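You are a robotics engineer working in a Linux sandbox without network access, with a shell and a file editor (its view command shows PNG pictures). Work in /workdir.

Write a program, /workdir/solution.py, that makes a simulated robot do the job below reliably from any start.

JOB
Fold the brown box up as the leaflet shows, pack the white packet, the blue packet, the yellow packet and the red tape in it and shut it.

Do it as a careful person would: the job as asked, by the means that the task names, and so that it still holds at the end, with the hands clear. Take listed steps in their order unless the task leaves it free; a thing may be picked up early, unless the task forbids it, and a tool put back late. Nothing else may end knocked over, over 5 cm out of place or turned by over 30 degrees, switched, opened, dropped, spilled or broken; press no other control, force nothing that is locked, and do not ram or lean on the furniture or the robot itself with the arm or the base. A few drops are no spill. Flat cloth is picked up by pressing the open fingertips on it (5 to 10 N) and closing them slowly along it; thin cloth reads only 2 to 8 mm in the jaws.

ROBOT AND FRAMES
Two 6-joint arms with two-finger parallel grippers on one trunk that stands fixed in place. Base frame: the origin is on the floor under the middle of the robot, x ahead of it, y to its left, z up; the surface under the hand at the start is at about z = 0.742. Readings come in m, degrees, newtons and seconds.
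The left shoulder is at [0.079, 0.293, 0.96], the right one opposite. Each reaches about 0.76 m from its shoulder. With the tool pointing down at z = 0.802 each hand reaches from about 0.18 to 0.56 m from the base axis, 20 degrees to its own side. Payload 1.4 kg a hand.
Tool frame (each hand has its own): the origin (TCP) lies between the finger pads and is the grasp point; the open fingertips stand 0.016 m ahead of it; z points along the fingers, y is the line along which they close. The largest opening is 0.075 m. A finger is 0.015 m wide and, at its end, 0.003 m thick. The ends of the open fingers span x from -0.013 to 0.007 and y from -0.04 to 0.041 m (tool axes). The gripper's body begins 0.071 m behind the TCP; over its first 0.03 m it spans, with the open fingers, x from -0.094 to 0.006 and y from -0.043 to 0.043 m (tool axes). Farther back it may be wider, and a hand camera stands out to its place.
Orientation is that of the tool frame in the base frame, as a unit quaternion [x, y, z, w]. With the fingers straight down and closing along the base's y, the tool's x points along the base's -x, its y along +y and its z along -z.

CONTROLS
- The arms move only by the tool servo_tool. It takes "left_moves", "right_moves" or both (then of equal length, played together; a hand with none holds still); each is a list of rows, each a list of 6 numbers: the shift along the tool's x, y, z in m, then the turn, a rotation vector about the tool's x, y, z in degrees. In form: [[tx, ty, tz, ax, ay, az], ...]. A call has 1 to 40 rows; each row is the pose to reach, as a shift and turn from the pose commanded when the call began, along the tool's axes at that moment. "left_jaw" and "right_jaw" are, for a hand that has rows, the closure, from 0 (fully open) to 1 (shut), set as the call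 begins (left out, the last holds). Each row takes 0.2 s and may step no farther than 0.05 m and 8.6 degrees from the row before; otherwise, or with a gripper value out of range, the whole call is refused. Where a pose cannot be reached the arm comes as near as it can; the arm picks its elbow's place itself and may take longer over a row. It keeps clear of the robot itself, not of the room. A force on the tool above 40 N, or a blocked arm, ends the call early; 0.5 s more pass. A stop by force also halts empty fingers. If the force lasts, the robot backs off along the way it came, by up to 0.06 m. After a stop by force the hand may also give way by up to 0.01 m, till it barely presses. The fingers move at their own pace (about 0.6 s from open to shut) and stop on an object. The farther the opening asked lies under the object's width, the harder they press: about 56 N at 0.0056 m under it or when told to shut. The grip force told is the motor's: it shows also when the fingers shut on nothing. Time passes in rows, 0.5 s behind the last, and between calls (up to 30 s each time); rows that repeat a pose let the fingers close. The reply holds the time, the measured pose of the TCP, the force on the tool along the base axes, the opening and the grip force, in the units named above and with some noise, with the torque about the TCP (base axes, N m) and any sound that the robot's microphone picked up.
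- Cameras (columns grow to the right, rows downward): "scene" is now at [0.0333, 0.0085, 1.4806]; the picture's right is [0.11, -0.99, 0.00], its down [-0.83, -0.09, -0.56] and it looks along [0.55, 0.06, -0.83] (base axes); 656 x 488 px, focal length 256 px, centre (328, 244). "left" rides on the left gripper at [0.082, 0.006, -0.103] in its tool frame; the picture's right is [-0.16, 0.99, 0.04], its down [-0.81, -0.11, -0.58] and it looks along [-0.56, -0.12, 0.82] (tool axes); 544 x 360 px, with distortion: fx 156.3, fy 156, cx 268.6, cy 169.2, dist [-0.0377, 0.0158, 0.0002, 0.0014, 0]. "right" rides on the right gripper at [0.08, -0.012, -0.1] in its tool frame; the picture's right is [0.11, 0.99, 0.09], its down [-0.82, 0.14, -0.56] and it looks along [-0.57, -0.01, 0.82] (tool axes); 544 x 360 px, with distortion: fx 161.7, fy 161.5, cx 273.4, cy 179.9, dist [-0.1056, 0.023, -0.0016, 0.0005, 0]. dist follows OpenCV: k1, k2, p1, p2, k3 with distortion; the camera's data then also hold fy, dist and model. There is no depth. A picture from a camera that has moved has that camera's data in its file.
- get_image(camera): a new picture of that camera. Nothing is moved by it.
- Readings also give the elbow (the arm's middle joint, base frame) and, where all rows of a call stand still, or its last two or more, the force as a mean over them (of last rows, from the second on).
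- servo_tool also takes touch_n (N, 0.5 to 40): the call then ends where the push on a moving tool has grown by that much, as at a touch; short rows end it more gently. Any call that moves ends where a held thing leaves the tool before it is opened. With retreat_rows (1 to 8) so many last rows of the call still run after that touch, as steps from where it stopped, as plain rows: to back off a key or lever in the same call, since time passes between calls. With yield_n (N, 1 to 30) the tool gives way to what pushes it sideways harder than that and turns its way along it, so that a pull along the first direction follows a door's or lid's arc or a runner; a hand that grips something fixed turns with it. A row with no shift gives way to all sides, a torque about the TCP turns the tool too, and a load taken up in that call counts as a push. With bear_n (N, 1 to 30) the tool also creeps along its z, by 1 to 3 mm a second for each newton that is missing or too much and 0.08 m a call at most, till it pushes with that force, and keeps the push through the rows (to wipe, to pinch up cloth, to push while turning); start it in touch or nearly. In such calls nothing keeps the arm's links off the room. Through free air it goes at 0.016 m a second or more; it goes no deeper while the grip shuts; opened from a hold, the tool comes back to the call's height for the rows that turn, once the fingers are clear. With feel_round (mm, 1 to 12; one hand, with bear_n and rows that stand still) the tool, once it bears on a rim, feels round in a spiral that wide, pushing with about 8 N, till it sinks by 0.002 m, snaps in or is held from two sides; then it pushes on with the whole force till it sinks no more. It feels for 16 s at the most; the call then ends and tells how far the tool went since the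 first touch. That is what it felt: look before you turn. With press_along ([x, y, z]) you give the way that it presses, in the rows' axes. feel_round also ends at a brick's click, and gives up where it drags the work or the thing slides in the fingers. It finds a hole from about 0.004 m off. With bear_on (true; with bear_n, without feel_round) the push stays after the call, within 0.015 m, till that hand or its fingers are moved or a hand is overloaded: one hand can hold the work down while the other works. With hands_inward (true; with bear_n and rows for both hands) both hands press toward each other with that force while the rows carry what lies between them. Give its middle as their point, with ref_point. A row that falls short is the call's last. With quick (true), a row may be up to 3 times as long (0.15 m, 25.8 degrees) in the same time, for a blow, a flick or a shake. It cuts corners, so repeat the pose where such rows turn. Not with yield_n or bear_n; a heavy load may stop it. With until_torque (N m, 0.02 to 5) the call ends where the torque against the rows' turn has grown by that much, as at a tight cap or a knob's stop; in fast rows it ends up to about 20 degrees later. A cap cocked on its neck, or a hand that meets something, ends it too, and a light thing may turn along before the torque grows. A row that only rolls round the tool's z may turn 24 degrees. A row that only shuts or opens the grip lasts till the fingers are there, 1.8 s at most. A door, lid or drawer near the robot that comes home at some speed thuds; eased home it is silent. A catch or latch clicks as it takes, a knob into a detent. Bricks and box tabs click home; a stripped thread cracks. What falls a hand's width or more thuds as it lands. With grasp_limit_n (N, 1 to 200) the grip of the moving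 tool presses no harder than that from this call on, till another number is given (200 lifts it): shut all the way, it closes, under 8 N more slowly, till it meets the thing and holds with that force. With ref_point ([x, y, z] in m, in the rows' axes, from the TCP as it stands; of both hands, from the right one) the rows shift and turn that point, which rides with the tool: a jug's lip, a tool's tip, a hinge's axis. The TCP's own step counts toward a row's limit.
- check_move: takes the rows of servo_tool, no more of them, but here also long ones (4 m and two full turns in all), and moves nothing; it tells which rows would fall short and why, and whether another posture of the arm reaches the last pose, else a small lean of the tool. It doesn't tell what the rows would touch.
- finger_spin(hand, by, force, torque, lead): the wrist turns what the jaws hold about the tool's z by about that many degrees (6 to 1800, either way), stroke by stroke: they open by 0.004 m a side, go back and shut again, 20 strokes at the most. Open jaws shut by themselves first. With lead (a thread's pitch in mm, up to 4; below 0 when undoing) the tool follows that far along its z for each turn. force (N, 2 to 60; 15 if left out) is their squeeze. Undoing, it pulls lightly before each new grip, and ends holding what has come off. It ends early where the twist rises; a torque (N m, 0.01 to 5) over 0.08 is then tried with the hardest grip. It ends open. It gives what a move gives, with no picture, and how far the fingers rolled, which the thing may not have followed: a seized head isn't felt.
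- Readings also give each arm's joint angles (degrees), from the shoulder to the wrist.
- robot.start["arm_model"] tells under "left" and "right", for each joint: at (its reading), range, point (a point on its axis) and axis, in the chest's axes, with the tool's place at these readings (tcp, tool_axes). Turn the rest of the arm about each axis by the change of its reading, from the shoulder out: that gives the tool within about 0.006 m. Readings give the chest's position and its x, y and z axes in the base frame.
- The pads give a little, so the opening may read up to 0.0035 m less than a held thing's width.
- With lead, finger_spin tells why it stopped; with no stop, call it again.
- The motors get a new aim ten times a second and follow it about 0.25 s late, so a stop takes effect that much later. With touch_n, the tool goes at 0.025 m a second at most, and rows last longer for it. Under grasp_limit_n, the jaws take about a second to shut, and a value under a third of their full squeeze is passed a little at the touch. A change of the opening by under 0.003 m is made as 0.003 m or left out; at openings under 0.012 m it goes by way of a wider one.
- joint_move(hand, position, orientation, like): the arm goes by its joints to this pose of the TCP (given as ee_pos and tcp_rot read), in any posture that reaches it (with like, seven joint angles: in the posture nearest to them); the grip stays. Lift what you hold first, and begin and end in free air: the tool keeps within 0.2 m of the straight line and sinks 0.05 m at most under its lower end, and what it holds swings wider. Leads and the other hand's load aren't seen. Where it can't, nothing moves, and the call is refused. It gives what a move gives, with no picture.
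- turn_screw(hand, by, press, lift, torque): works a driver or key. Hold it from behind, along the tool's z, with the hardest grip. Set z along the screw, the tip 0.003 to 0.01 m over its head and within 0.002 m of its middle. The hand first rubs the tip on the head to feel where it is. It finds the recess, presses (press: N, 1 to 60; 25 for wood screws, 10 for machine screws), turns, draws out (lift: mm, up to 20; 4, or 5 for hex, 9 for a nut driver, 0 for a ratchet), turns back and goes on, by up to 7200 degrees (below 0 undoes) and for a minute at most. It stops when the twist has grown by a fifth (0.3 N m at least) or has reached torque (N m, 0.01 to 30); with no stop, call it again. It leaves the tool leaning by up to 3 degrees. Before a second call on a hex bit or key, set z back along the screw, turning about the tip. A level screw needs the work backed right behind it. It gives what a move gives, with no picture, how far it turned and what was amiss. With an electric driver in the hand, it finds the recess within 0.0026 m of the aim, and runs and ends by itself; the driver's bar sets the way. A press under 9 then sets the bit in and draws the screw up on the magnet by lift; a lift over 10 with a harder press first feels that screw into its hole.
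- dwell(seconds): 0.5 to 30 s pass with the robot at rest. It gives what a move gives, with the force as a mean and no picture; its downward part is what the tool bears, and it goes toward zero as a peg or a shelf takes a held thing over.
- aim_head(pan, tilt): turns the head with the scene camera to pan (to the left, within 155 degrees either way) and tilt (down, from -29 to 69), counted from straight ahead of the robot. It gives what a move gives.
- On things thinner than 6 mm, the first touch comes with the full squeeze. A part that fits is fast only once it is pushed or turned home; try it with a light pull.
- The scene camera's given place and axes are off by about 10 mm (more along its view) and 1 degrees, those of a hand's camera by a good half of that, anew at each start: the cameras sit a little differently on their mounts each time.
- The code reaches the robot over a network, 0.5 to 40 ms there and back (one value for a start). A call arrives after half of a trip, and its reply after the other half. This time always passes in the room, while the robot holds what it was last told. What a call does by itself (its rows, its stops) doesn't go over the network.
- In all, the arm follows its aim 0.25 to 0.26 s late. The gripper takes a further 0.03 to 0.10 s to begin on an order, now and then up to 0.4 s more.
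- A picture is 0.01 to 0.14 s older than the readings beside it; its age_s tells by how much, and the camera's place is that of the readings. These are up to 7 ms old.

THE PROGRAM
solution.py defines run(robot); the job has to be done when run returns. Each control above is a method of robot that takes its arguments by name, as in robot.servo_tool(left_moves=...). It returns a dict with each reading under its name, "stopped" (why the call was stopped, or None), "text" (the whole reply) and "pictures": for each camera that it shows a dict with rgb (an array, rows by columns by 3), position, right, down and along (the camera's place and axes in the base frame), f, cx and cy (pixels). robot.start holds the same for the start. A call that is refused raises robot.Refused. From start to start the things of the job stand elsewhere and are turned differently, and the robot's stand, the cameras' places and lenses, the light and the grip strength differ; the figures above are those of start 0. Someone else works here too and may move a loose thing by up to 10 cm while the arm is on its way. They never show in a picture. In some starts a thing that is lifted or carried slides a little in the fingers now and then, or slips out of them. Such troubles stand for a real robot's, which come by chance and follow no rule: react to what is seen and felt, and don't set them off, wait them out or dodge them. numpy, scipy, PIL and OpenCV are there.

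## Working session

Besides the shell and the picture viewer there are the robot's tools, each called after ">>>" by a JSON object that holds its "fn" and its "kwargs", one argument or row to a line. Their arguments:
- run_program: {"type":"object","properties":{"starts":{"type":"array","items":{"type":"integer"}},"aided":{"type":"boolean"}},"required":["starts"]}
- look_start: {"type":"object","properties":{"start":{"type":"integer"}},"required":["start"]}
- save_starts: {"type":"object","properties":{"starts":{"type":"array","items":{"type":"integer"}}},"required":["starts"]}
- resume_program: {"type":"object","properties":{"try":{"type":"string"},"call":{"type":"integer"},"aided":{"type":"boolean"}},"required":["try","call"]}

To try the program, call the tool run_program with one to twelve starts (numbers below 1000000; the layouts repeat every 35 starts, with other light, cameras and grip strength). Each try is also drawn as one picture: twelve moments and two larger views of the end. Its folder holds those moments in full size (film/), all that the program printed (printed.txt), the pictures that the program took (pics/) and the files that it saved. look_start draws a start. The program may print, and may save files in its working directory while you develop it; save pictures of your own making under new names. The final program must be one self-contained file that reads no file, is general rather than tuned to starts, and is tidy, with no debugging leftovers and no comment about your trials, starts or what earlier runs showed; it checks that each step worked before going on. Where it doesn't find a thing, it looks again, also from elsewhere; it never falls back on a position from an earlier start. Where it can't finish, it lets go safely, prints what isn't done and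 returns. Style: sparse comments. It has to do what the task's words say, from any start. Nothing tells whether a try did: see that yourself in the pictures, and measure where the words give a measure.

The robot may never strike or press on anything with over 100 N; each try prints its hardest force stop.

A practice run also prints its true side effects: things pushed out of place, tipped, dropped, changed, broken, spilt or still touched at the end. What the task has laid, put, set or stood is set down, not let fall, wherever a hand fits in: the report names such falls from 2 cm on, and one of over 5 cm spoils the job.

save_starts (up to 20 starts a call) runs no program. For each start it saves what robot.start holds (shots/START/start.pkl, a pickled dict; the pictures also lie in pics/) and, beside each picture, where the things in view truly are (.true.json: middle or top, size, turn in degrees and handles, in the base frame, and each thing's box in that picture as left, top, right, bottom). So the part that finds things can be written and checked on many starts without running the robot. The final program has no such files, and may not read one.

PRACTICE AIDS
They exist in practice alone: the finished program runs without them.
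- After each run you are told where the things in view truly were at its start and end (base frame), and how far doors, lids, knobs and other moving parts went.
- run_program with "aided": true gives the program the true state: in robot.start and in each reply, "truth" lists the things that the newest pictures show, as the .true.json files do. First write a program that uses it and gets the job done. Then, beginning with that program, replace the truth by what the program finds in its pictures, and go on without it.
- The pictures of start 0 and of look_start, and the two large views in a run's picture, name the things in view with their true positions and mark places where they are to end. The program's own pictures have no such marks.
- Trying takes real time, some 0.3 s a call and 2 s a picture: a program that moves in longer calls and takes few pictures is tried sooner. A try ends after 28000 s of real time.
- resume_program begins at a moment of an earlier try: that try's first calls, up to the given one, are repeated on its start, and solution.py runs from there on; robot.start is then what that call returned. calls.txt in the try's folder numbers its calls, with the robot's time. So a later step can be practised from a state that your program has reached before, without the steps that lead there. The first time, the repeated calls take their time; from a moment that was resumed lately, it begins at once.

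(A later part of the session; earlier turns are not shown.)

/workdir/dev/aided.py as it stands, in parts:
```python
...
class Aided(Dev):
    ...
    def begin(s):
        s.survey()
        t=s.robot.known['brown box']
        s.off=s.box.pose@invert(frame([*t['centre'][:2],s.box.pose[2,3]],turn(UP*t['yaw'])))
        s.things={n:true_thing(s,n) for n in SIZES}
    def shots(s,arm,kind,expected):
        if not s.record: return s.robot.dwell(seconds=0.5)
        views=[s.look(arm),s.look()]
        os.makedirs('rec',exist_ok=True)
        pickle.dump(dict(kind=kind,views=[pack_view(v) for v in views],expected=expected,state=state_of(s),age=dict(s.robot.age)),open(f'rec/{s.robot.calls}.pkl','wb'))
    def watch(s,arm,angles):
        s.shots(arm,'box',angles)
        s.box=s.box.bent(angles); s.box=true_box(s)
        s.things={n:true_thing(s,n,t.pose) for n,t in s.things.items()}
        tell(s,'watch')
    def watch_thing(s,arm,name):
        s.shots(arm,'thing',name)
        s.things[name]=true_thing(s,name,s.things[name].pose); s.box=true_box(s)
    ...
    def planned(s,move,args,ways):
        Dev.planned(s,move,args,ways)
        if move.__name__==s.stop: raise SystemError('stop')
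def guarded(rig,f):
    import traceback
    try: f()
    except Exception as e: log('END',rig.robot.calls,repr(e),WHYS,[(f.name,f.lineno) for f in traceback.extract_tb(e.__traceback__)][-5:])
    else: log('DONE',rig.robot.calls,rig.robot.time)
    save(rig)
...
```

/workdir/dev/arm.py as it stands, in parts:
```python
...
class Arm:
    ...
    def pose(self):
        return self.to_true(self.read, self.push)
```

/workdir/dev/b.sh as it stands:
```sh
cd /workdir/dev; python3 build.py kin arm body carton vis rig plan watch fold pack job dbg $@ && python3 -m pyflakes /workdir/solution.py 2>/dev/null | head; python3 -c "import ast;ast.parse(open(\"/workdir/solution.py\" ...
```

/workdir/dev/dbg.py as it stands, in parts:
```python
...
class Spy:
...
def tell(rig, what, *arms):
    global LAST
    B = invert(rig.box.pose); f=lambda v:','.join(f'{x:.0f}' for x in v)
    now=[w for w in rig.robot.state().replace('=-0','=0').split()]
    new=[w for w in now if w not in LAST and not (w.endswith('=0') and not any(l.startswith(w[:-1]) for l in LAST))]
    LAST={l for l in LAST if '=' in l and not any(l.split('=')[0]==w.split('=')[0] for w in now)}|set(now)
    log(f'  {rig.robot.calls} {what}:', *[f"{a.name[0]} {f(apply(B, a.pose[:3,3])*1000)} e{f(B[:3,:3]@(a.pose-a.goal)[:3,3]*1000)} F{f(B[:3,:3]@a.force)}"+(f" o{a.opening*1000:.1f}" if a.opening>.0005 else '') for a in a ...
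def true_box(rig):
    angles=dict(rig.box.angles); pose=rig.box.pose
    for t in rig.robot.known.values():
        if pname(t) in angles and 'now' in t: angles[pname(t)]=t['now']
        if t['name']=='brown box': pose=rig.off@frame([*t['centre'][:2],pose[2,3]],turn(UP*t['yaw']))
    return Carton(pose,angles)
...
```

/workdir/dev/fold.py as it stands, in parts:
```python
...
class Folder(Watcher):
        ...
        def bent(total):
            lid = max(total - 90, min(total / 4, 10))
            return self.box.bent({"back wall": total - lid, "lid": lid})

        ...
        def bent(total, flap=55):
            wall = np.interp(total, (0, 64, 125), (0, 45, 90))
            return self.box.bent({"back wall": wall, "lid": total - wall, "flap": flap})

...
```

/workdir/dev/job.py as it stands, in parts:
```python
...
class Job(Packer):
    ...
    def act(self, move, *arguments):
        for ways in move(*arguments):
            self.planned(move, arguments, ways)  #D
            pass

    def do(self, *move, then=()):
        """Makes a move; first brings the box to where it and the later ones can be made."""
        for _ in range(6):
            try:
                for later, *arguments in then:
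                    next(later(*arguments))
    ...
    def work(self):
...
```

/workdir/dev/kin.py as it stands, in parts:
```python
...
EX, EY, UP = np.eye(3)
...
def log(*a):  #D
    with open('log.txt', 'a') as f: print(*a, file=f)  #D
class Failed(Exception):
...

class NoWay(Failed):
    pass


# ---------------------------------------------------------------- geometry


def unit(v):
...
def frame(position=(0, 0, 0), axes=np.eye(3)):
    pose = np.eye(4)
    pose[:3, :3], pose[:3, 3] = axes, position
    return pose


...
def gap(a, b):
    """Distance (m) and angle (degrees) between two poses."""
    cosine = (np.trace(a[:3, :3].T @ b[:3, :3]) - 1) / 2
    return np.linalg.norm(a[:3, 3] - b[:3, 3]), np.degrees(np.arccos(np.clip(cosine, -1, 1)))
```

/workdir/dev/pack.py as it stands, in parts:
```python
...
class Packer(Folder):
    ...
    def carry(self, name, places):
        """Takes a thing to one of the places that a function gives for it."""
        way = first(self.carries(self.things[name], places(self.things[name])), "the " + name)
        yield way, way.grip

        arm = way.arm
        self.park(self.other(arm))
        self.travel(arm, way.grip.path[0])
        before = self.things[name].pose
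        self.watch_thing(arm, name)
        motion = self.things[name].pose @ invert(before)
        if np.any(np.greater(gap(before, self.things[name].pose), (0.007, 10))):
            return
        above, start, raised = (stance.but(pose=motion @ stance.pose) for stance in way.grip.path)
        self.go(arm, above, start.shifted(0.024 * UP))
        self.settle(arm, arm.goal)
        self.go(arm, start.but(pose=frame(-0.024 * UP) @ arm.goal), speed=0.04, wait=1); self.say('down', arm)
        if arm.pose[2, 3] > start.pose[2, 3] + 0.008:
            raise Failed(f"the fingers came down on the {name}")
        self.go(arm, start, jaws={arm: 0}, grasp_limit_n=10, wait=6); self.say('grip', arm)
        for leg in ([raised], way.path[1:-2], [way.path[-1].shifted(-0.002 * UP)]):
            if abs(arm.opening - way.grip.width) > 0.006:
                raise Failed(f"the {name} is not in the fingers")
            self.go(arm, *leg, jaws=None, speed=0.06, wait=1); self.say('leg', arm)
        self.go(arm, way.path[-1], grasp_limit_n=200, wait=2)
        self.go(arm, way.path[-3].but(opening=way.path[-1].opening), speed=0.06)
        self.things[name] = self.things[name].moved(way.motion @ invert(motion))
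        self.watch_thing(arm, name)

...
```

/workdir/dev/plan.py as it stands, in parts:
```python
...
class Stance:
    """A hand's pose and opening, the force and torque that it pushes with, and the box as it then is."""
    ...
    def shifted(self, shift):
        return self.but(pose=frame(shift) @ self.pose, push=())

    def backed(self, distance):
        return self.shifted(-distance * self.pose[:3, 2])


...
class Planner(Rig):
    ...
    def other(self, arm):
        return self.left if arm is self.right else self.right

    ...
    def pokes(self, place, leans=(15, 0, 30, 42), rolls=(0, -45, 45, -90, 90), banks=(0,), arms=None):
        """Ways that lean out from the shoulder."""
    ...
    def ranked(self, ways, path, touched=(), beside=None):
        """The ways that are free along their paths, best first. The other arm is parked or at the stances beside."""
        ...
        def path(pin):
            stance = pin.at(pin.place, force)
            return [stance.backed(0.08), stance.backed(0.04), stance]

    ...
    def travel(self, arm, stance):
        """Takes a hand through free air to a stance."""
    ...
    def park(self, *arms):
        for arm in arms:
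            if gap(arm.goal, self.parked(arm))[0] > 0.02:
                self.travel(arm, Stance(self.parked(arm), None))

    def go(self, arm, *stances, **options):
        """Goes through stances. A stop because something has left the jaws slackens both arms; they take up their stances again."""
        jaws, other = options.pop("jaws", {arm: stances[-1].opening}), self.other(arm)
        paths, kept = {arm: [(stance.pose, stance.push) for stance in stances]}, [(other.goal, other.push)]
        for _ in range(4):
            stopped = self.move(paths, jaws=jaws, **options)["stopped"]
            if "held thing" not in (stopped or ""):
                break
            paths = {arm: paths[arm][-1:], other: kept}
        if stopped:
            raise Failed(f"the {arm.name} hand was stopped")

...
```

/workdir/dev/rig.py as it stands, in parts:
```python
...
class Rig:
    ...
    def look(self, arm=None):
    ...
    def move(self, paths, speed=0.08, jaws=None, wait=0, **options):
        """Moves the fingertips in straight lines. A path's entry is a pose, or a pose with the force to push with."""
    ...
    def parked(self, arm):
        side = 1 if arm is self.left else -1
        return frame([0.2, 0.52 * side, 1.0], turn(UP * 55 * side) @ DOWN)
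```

```bash
cd /workdir/dev; python3 - <<'E'
s=open('kin.py').read()
s=s.replace('''class NoWay(Failed):
    pass
''','''class NoWay(Failed):
    pass


class Setback(Failed):
    pass
''')
open('kin.py','w').write(s)
s=open('plan.py').read()
s=s.replace('raise Failed(f"the {arm.name} hand was stopped")','raise Setback(f"the {arm.name} hand was stopped")')
s+='''
    def withdraw(self):
        """Lets go and takes the hands off the work."""
        for arm in self.arms:
            if gap(arm.goal, self.parked(arm))[0] > 0.02:
                here = Stance(arm.pose, min(arm.opening + 0.02 * (arm.opening > 0.001), 0.075))
                rise = np.clip(self.table[2, 3] + 0.1 - here.pose[2, 3], 0.01, 0.1)
                for stance in (here, here.backed(0.003), here.backed(rise / 2).shifted(rise / 2 * UP)):
                    self.move({arm: stance.pose}, jaws={arm: stance.opening}, wait=2, grasp_limit_n=200)
'''
open('plan.py','w').write(s)
s=open('pack.py').read()
s=s.replace('raise Failed(f"the fingers came','raise Setback(f"the fingers came').replace('raise Failed(f"the {name} is not in','raise Setback(f"the {name} is not in')
open('pack.py','w').write(s)
s=open('job.py').read()
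s=s.replace('''        for ways in move(*arguments):
            self.planned(move, arguments, ways)  #D
            pass
''','''        try:
            for ways in move(*arguments):
                self.planned(move, arguments, ways)  #D
                pass
        except Setback as setback:
            log('  SETBACK', setback)  #D
            self.withdraw()
            self.watch(None, {})
''')
open('job.py','w').write(s)
s=open('watch.py').read()
s+='''
    def peeks(self, place, distance):
        """Pictures of a place from one vantage after another."""
        ways = self.pokes(place, (15, 0, 30, 45, 60), (0, -60, 60))
        for way in self.ranked(ways, lambda way: [Stance(frame(place, way.axes), 0.075).backed(distance)]):
            self.park(self.other(way.arm))
            self.travel(way.arm, way.path[0])
            yield self.look(way.arm)
'''
open('watch.py','w').write(s)
s=open('aided.py').read()
s=s.replace('''        views=[s.look(arm),s.look()]
''','''        views=[s.look(arm)]*(arm is not None)+[s.look()]
        if kind=='box' and s.robot.calls%2:
            keep=s.box; s.box=true_box(s); views+=list(islice(s.peeks(s.box.pose[:3,3],.16),1)); s.box=keep
''').replace('''        s.box=s.box.bent(angles); s.box=true_box(s)
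''','''        keep=s.box=s.box.bent(angles); s.box=true_box(s)
''').replace('''        tell(s,'watch')
    def watch_thing''','''        tell(s,'watch')
        if gap(keep.pose,s.box.pose)[0]>.04: raise SystemError('box moved')
    def watch_thing''')
open('aided.py','w').write(s)
E
cat > x2.py <<'E'
from aided import *
def run(robot):
    rig=Aided(Spy(robot)); rig.begin(); rig.stop='lock_front'; rig.quiet=('tilt','press','close','start','squeeze','stand','pinched','dragged')
    guarded(rig,rig.work)
E
cat > brief.py <<'E'
import sys,glob,re
# one line per run of moves
for d in sorted(glob.glob(f'/workdir/runs/{sys.argv[1]}*')):
    out=[];last=None
    for l in open(d+'/log.txt'):
        l=l.rstrip()
        m=re.match(r'(\d+) ([a-z_]+) ?([a-z ]*)',l)
        if m:
            key=m.group(2)+' '+m.group(3).strip()
            if key!=last: out.append(f'| {m.group(1)} '+(m.group(2) if m.group(2) not in('stroke','fold_ear') else '')+(' '+m.group(3)[:1] if m.group(2) in('carry','slide') else ''))
            last=key
        elif ' watch:' in l: out.append(','.join(w for w in l.split('|')[1].split() if not re.match(r'box|[BRWY]=',w)) or '.')
        elif 'click' in l or 'thud' in l: out.append(re.search('heard: ([a-z, ]*)',l).group(1).upper())
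        elif 'SETBACK' in l or 'lacks' in l or 'ERR' in l: out.append('<'+l.strip()[:60]+'>')
        elif l.startswith(('END','DONE')): out.append(l[:230])
    t=' '.join(out)
    if len(sys.argv)>2 and sys.argv[2] in t: t=t[t.index(sys.argv[2])-5:]
    print(d.split('/')[-1],t)
E
bash b.sh aided x2
```

```text
(no output)
```

>>> {"fn": "run_program", "kwargs": {
  "starts": [8,13,21,4],
  "aided": true
}}

```text
start 8: the program ran to its end; ended at 888 s after 472 calls; force stops 1, the hardest at 40 N; side effects: none; picture: runs/085_start8/film.png
truly, at the start (base frame, m): brown box middle [0.487, -0.079, 0.742], turned 177.0 degrees; white packet middle [0.372, 0.233, 0.751], turned -66.0 degrees; brown box inside top [0.487, -0.081, 0.743], turned 177.0 degrees; blue packet middle [0.368, 0.155, 0.751], turned -19.0 degrees; yellow packet middle [0.555, 0.274, 0.75], turned 45.0 degrees; red tape middle [0.577, 0.193, 0.75], turned -51.0 degrees; brown box right side middle [0.37, -0.072, 0.742], turned to 0.0 degrees (shut 90.0, open 0.0); brown box right front ear middle [0.378, 0.05, 0.742], turned to -0.0 degrees (shut 90.0, open 0.0); brown box right back ear middle [0.364, -0.194, 0.742], turned to 0.0 degrees (shut 90.0, open 0.0); polishing case middle [0.305, 0.602, 0.777], turned -90.0 degrees; medium buffing wheel middle [0.211, 0.359, 0.747], turned -81.0 degrees; brown box front wall middle [0.495, 0.043, 0.742], turned to -0.0 degrees (shut 90.0, open 0.0); large buffing wheel middle [0.311, 0.354, 0.747], turned -104.0 degrees; brown box wall top middle [0.496, 0.072, 0.742], turned to -0.0 degrees (shut 90.0, open 0.0); brown box back wall middle [0.48, -0.201, 0.742], turned to -0.0 degrees (shut 90.0, open 0.0);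 brown box inner wall middle [0.498, 0.1, 0.742], turned to 0.0 degrees (shut 90.0, open 0.0)
truly, at the end (base frame, m): brown box middle [0.423, -0.057, 0.742], turned 179.0 degrees; white packet middle [0.372, 0.233, 0.751], turned -66.0 degrees; brown box inside top [0.423, -0.058, 0.743], turned 179.0 degrees; blue packet middle [0.454, 0.212, 0.751], turned -150.0 degrees; red tape middle [0.577, 0.193, 0.75], turned -51.0 degrees; brown box inner wall middle [0.425, 0.063, 0.805], turned to 35.5 degrees (shut 90.0, open 0.0); brown box right front ear middle [0.356, 0.039, 0.773], turned to 86.8 degrees (shut 90.0, open 0.0); brown box right side middle [0.326, -0.055, 0.767], turned to 76.8 degrees (shut 90.0, open 0.0); brown box front wall middle [0.425, 0.058, 0.76], turned to 43.5 degrees (shut 90.0, open 0.0); brown box left front ear middle [0.493, 0.035, 0.773], turned to 90.1 degrees (shut 90.0, open 0.0); brown box right back ear middle [0.352, -0.148, 0.773], turned to 92.1 degrees (shut 90.0, open 0.0); brown box left side middle [0.52, -0.058, 0.767], turned to 77.0 degrees (shut 90.0, open 0.0); brown box left back ear middle [0.491, -0.152, 0.773], turned to 88.5 degrees (shut 90.0, open 0.0); brown box back wall middle [0.421, -0.179, 0.742], turned to -0.0 degrees (shut 90.0, open 0.0); brown box lid middle [0.42, -0.296, 0.742], turned to 0.0 degrees (shut 90.0, open 0.0); brown box right lid wing middle [0.312, -0.298, 0.742], turned to 0.1 degrees (shut 90.0, open 0.0)
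truly, parts that move: brown box right side turns from 90 (shut) to 0 (open) degrees: 0 at the start, 0 to 131.3 on the way, 76.8 at the end; brown box right front ear turns from 90 (shut) to 0 (open) degrees: -0 at the start, -0 to 147.7 on the way, 86.8 at the end; brown box right back ear turns from 90 (shut) to 0 (open) degrees: 0 at the start, 0 to 156.7 on the way, 92.1 at the end; brown box front wall turns from 90 (shut) to 0 (open) degrees: -0 at the start, -0.1 to 82.9 on the way, 43.5 at the end; brown box wall top turns from 90 (shut) to 0 (open) degrees: -0 at the start, -0 to 82.5 on the way, 45 at the end; brown box back wall turns from 90 (shut) to 0 (open) degrees: -0 at the start, -0.3 to 0.1 on the way, -0 at the end; brown box inner wall turns from 90 (shut) to 0 (open) degrees: 0 at the start, -0.6 to 74.6 on the way, 35.5 at the end; brown box right lid wing turns from 90 (shut) to 0 (open) degrees: 0 at the start, 0 to 0.1 on the way, 0.1 at the end

start 13: the program ran to its end; ended at 804 s after 376 calls; force stops 0; side effects: none; picture: runs/085_start13/film.png
truly, at the start (base frame, m): brown box middle [0.384, -0.126, 0.743], turned 151.0 degrees; white packet middle [0.514, 0.12, 0.752], turned -22.0 degrees; brown box inside top [0.384, -0.127, 0.744], turned 151.0 degrees; blue packet middle [0.305, 0.274, 0.752], turned 91.0 degrees; yellow packet middle [0.329, 0.147, 0.751], turned 64.0 degrees; red tape middle [0.433, 0.222, 0.751], turned 38.0 degrees; brown box right side middle [0.282, -0.07, 0.743], turned to 0.0 degrees (shut 90.0, open 0.0); brown box right back ear middle [0.223, -0.177, 0.743], turned to 0.0 degrees (shut 90.0, open 0.0); brown box back wall middle [0.326, -0.233, 0.743], turned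 to -0.0 degrees (shut 90.0, open 0.0); small buffing wheel middle [0.399, 0.346, 0.748], turned -96.0 degrees; brown box right front ear middle [0.341, 0.038, 0.743], turned to -0.0 degrees (shut 90.0, open 0.0); brown box front wall middle [0.443, -0.019, 0.743], turned to -0.0 degrees (shut 90.0, open 0.0); brown box left side middle [0.487, -0.182, 0.743], turned to 0.0 degrees (shut 90.0, open 0.0); large buffing wheel middle [0.256, 0.352, 0.748], turned -91.0 degrees; brown box wall top middle [0.457, 0.007, 0.743], turned to -0.0 degrees (shut 90.0, open 0.0); brown box inner wall middle [0.471, 0.032, 0.743], turned to -0.0 degrees (shut 90.0, open 0.0)
truly, at the end (base frame, m): brown box middle [0.411, -0.138, 0.743], turned 180.0 degrees; white packet middle [0.514, 0.12, 0.752], turned -22.0 degrees; brown box inside top [0.411, -0.14, 0.744], turned 180.0 degrees; blue packet middle [0.305, 0.274, 0.752], turned 91.0 degrees; yellow packet middle [0.329, 0.147, 0.751], turned 64.0 degrees; red tape middle [0.433, 0.222, 0.751], turned 38.0 degrees; brown box inner wall middle [0.412, 0.022, 0.77], turned to 50.3 degrees (shut 90.0, open 0.0); brown box right front ear middle [0.339, -0.045, 0.777], turned to 89.2 degrees (shut 90.0, open 0.0); brown box wall top middle [0.412, 0.012, 0.745], turned to 22.8 degrees (shut 90.0, open 0.0); brown box front wall middle [0.411, -0.016, 0.743], turned to 0.9 degrees (shut 90.0, open 0.0); brown box left front ear middle [0.482, -0.041, 0.775], turned to 80.5 degrees (shut 90.0, open 0.0); brown box right side middle [0.311, -0.138, 0.767], turned to 70.5 degrees (shut 90.0, open 0.0); brown box left side middle [0.509, -0.139, 0.768], turned to 74.8 degrees (shut 90.0, open 0.0); brown box right back ear middle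 [0.338, -0.231, 0.776], turned to 91.5 degrees (shut 90.0, open 0.0); polishing case middle [0.246, 0.591, 0.778], turned -91.0 degrees; brown box left back ear middle [0.481, -0.233, 0.775], turned to 88.7 degrees (shut 90.0, open 0.0)
truly, parts that move: brown box right side turns from 90 (shut) to 0 (open) degrees: 0 at the start, 0 to 129.9 on the way, 70.5 at the end; brown box right back ear turns from 90 (shut) to 0 (open) degrees: 0 at the start, 0 to 155.7 on the way, 91.5 at the end; brown box back wall turns from 90 (shut) to 0 (open) degrees: -0 at the start, -0.4 to 0.1 on the way, -0 at the end; brown box right front ear turns from 90 (shut) to 0 (open) degrees: -0 at the start, -0 to 151.2 on the way, 89.2 at the end; brown box front wall turns from 90 (shut) to 0 (open) degrees: -0 at the start, -0.4 to 0.9 on the way, 0.9 at the end; brown box left side turns from 90 (shut) to 0 (open) degrees: 0 at the start, 0 to 134.1 on the way, 74.8 at the end; brown box wall top turns from 90 (shut) to 0 (open) degrees: -0 at the start, -0.1 to 44.2 on the way, 22.8 at the end; brown box inner wall turns from 90 (shut) to 0 (open) degrees: -0 at the start, -0 to 86.3 on the way, 50.3 at the end

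start 21: the program ran to its end; ended at 783 s after 358 calls; force stops 0; side effects: none; picture: runs/085_start21/film.png
truly, at the start (base frame, m): brown box middle [0.386, -0.063, 0.75], turned 173.0 degrees; white packet middle [0.472, 0.172, 0.759], turned 78.0 degrees; brown box inside top [0.386, -0.065, 0.751], turned 173.0 degrees; blue packet middle [0.594, 0.135, 0.759], turned 65.0 degrees; yellow packet middle [0.4, 0.222, 0.758], turned -19.0 degrees; red tape middle [0.324, 0.18, 0.758], turned 21.0 degrees; brown box right side middle [0.27, -0.05, 0.75], turned to 0.0 degrees (shut 90.0, open 0.0); brown box right back ear middle [0.256, -0.171, 0.75], turned to 0.0 degrees (shut 90.0, open 0.0); brown box inner wall middle [0.407, 0.115, 0.75], turned to 0.0 degrees (shut 90.0, open 0.0); brown box wall top middle [0.404, 0.087, 0.75], turned to -0.0 degrees (shut 90.0, open 0.0); brown box right front ear middle [0.284, 0.072, 0.75], turned to -0.0 degrees (shut 90.0, open 0.0); brown box back wall middle [0.373, -0.185, 0.75], turned to -0.0 degrees (shut 90.0, open 0.0); brown box front wall middle [0.4, 0.058, 0.75], turned to -0.0 degrees (shut 90.0, open 0.0); small buffing wheel middle [0.301, 0.381, 0.755], turned -74.0 degrees; knurled nut middle [0.372, 0.382, 0.756], turned 108.0 degrees; large buffing wheel middle [0.226, 0.389, 0.755], turned -97.0 degrees
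truly, at the end (base frame, m): brown box middle [0.412, -0.088, 0.75], turned -180.0 degrees; white packet middle [0.472, 0.172, 0.759], turned 78.0 degrees; brown box inside top [0.412, -0.09, 0.751], turned -180.0 degrees; blue packet middle [0.594, 0.135, 0.759], turned 65.0 degrees; yellow packet middle [0.4, 0.222, 0.758], turned -19.0 degrees; red tape middle [0.324, 0.18, 0.758], turned 21.0 degrees; brown box inner wall middle [0.412, 0.07, 0.781], turned to 19.3 degrees (shut 90.0, open 0.0); brown box right front ear middle [0.338, 0.005, 0.785], turned to 89.1 degrees (shut 90.0, open 0.0); brown box wall top middle [0.412, 0.061, 0.753], turned to 55.4 degrees (shut 90.0, open 0.0); brown box front wall middle [0.412, 0.034, 0.75], turned to 0.7 degrees (shut 90.0, open 0.0); brown box left front ear middle [0.48, 0.005, 0.781], turned to 90.0 degrees (shut 90.0, open 0.0); brown box right side middle [0.311, -0.089, 0.774], turned to 67.4 degrees (shut 90.0, open 0.0); brown box left side middle [0.509, -0.088, 0.775], turned to 78.1 degrees (shut 90.0, open 0.0); brown box right back ear middle [0.338, -0.181, 0.784], turned to 91.4 degrees (shut 90.0, open 0.0); polishing case middle [0.211, 0.621, 0.785], turned -91.0 degrees; brown box left back ear middle [0.481, -0.181, 0.781], turned to 89.6 degrees (shut 90.0, open 0.0)
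truly, parts that move: brown box right side turns from 90 (shut) to 0 (open) degrees: 0 at the start, 0 to 123.9 on the way, 67.4 at the end; brown box right back ear turns from 90 (shut) to 0 (open) degrees: 0 at the start, 0 to 155.2 on the way, 91.4 at the end; brown box inner wall turns from 90 (shut) to 0 (open) degrees: 0 at the start, -0.3 to 42.6 on the way, 19.3 at the end; brown box wall top turns from 90 (shut) to 0 (open) degrees: -0 at the start, -0.1 to 96 on the way, 55.4 at the end; brown box right front ear turns from 90 (shut) to 0 (open) degrees: -0 at the start, -0 to 151 on the way, 89.1 at the end; brown box back wall turns from 90 (shut) to 0 (open) degrees: -0 at the start, -0.2 to 0.1 on the way, -0 at the end; brown box front wall turns from 90 (shut) to 0 (open) degrees: -0 at the start, -0.1 to 9.7 on the way, 0.7 at the end; brown box right lid wing turns from 90 (shut) to 0 (open) degrees: 0 at the start, 0 to 0 on the way, 0 at the end

start 4: the program ran to its end; ended at 849 s after 455 calls; force stops 0; side effects: none; picture: runs/085_start4/film.png
truly, at the start (base frame, m): brown box middle [0.393, -0.143, 0.75], turned 168.0 degrees; white packet middle [0.421, 0.098, 0.76], turned -165.0 degrees; brown box inside top [0.392, -0.144, 0.752], turned 168.0 degrees; blue packet middle [0.313, 0.122, 0.759], turned 141.0 degrees; yellow packet middle [0.442, 0.166, 0.759], turned -8.0 degrees; red tape middle [0.593, 0.143, 0.758], turned 104.0 degrees; knurled nut middle [0.405, 0.284, 0.756], turned 139.0 degrees; brown box right side middle [0.278, -0.118, 0.75], turned to 0.0 degrees (shut 90.0, open 0.0); oil bottle middle [0.404, 0.349, 0.787], turned -82.0 degrees; small buffing wheel middle [0.328, 0.301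, 0.756], turned -99.0 degrees; brown box right front ear middle [0.304, 0.002, 0.75], turned to -0.0 degrees (shut 90.0, open 0.0); brown box front wall middle [0.418, -0.023, 0.75], turned to -0.0 degrees (shut 90.0, open 0.0); large buffing wheel middle [0.254, 0.286, 0.756], turned -91.0 degrees; brown box wall top middle [0.424, 0.005, 0.75], turned to -0.0 degrees (shut 90.0, open 0.0); brown box right back ear middle [0.253, -0.237, 0.75], turned to 0.0 degrees (shut 90.0, open 0.0); brown box inner wall middle [0.43, 0.033, 0.75], turned to 0.0 degrees (shut 90.0, open 0.0)
truly, at the end (base frame, m): brown box middle [0.386, -0.172, 0.75], turned 167.0 degrees; white packet middle [0.421, 0.098, 0.76], turned -165.0 degrees; brown box inside top [0.386, -0.174, 0.752], turned 167.0 degrees; blue packet middle [0.313, 0.122, 0.759], turned 141.0 degrees; yellow packet middle [0.442, 0.166, 0.759], turned -8.0 degrees; red tape middle [0.593, 0.143, 0.758], turned 104.0 degrees; brown box right back ear middle [0.294, -0.246, 0.784], turned to 91.7 degrees (shut 90.0, open 0.0); brown box right side middle [0.288, -0.15, 0.774], turned to 69.1 degrees (shut 90.0, open 0.0); brown box right front ear middle [0.335, -0.065, 0.784], turned to 90.3 degrees (shut 90.0, open 0.0); brown box left back ear middle [0.436, -0.278, 0.783], turned to 91.1 degrees (shut 90.0, open 0.0); brown box back wall middle [0.359, -0.291, 0.75], turned to -0.0 degrees (shut 90.0, open 0.0); brown box left side middle [0.483, -0.194, 0.774], turned to 71.6 degrees (shut 90.0, open 0.0); brown box left front ear middle [0.478, -0.092, 0.783], turned to 79.5 degrees (shut 90.0, open 0.0); brown box front wall middle [0.413, -0.053, 0.75], turned to 0.6 degrees (shut 90.0, open 0.0);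 brown box inner wall middle [0.422, -0.015, 0.777], turned to 55.4 degrees (shut 90.0, open 0.0); brown box wall top middle [0.42, -0.025, 0.752], turned to 17.4 degrees (shut 90.0, open 0.0)
truly, parts that move: brown box right side turns from 90 (shut) to 0 (open) degrees: 0 at the start, 0 to 128 on the way, 69.1 at the end; brown box right front ear turns from 90 (shut) to 0 (open) degrees: -0 at the start, -0 to 153.2 on the way, 90.3 at the end; brown box front wall turns from 90 (shut) to 0 (open) degrees: -0 at the start, -0.1 to 0.6 on the way, 0.6 at the end; brown box wall top turns from 90 (shut) to 0 (open) degrees: -0 at the start, -0.1 to 34.1 on the way, 17.4 at the end; brown box right back ear turns from 90 (shut) to 0 (open) degrees: 0 at the start, 0 to 155.8 on the way, 91.7 at the end; brown box inner wall turns from 90 (shut) to 0 (open) degrees: 0 at the start, 0 to 95.3 on the way, 55.4 at the end; brown box back wall turns from 90 (shut) to 0 (open) degrees: -0 at the start, -0.2 to 0.1 on the way, -0 at the end; brown box left side turns from 90 (shut) to 0 (open) degrees: 0 at the start, 0 to 126.7 on the way, 71.6 at the end
```

```bash
cd /workdir/dev; python3 brief.py 085
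```

```text
085_start13 | 37  Ls=20 Ls=34 Ls=61 Ls=79 | 101  Rs=21 Rs=35 Rs=62 Rs=76 | 172 drag . | 182  LFe=90 | 196 drag Ls=79 | 209  Rs=76 RFe=89 | 240  LBe=89 | 254  RBe=92 | 270  RFe=89,Rs=76,in=11,top=0 LFe=80,RFe=89,Rs=73,in=18,top=0 in=25,top=0 RFe=89,in=45,top=1 in=50,top=1 | 356 crease_top fw=1,in=50 END 376 NoWay('no hand gets at the front wall') {'reach': 120984, 'touched1': 14696, 'things0': 8211, 'virtual': 21591, 'touched0': 1711, 'things1': 276, 'plate0': 111} [('do', 1512), ('do', 1505), ('act', 1491), ('stroke', 1049),
085_start21 | 38  Ls=20 Ls=31 Ls=61 Ls=79 | 108  . Rs=18 Rs=28 Rs=32 Rs=61 Rs=73 | 208  LFe=90 | 222 drag . | 230  RFe=89 | 246  LBe=90 | 258  RBe=92 | 278  LFe=90 in=8,top=6 in=16,top=9 in=22,top=26 | 340 crease_top fw=1,top=55 END 358 NoWay('no hand gets at the front wall') {'reach': 120882, 'touched1': 19250, 'virtual': 30129, 'things1': 1076, 'touched0': 2575, 'things0': 98, 'plate0': 38} [('do', 1512), ('do', 1505), ('act', 1491), ('stroke', 1049), (
085_start4 | 40  . . Rs=21 Rs=28 Rs=56 Rs=71 Rs=76 | 163  . . Ls=17 Ls=30 Ls=57 Ls=74 | 265  LFe=87 | 280  RFe=90 | 298  LBe=92 | 317  RBe=92 | 333  LBe=91,in=6,top=1 LFe=87,top=1 top=2 LFe=80,RFe=90,in=19,top=3 RFe=90,in=39,top=6 in=46,top=6 | 432 crease_top fw=1,in=55 END 455 NoWay('no hand gets at the front wall') {'reach': 119121, 'touched1': 14629, 'things0': 8753, 'virtual': 23665, 'touched0': 1267, 'things1': 145} [('do', 1512), ('do', 1505), ('act', 1491), ('stroke', 1049), ('first', 745)
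085_start8 | 39  Rs=20 Rs=29 <SETBACK the right hand was stopped> Rs=36 Rs=66 Rs=77 | 116 drag . | 124  Ls=20 Ls=34 Ls=62 Ls=77 | 197 carry b . . | 214 drag . | 224  LFe=90 | 238  RFe=87 | 254  LBe=89 | 272  RBe=93 | 284  LFe=90,RFe=87 LFe=90,Ls=78,RFe=87 in=8,top=6 in=15,top=8 RFe=85,Rs=70,in=35,top=10 in=42,top=9 | 382 drag Ls=77,Rs=78 | 390 crease_top . | 410  LFe=90,RFe=87,fw=13,in=43,top=45 LFe=90,RFe=87,fw=20,in=41,top=45 LFe=90,RFe=87,fw=47 fw=44,in=36,top=45 END 472 NoWay('no hand gets at the front wall') {'reach': 167426, 'touched1': 25974, 'virtual': 3905, 'things1': 802, 'plate0': 49} [('do', 1512), ('do', 1505), ('act', 1491), ('stroke', 1049), ('first', 745)]
```

```bash
cd /workdir; ls; ls dev; wc -l dev/*.py
```

```text
dev
pics
runs
shots
solution.py
start0
view
aided.py
arm.py
b.sh
body.py
brief.py
build.py
carton.py
dbg.py
fold.py
job.py
kin.py
last.sh
layouts.pkl
mall.sh
mock.py
mont.py
old
pack.py
plan.py
resume.txt
rig.py
show.py
t1.py
t2.py
vis.py
watch.py
x1.py
x2.py
x3.py
x4.py
   39 dev/aided.py
  121 dev/arm.py
   67 dev/body.py
   18 dev/brief.py
    7 dev/build.py
  116 dev/carton.py
   82 dev/dbg.py
  297 dev/fold.py
   99 dev/job.py
   91 dev/kin.py
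   39 dev/mock.py
    8 dev/mont.py
  161 dev/pack.py
  248 dev/plan.py
  119 dev/rig.py
   15 dev/show.py
   14 dev/t1.py
   11 dev/t2.py
  167 dev/vis.py
   81 dev/watch.py
    6 dev/x1.py
    4 dev/x2.py
   27 dev/x3.py
   10 dev/x4.py
 1847 total
```

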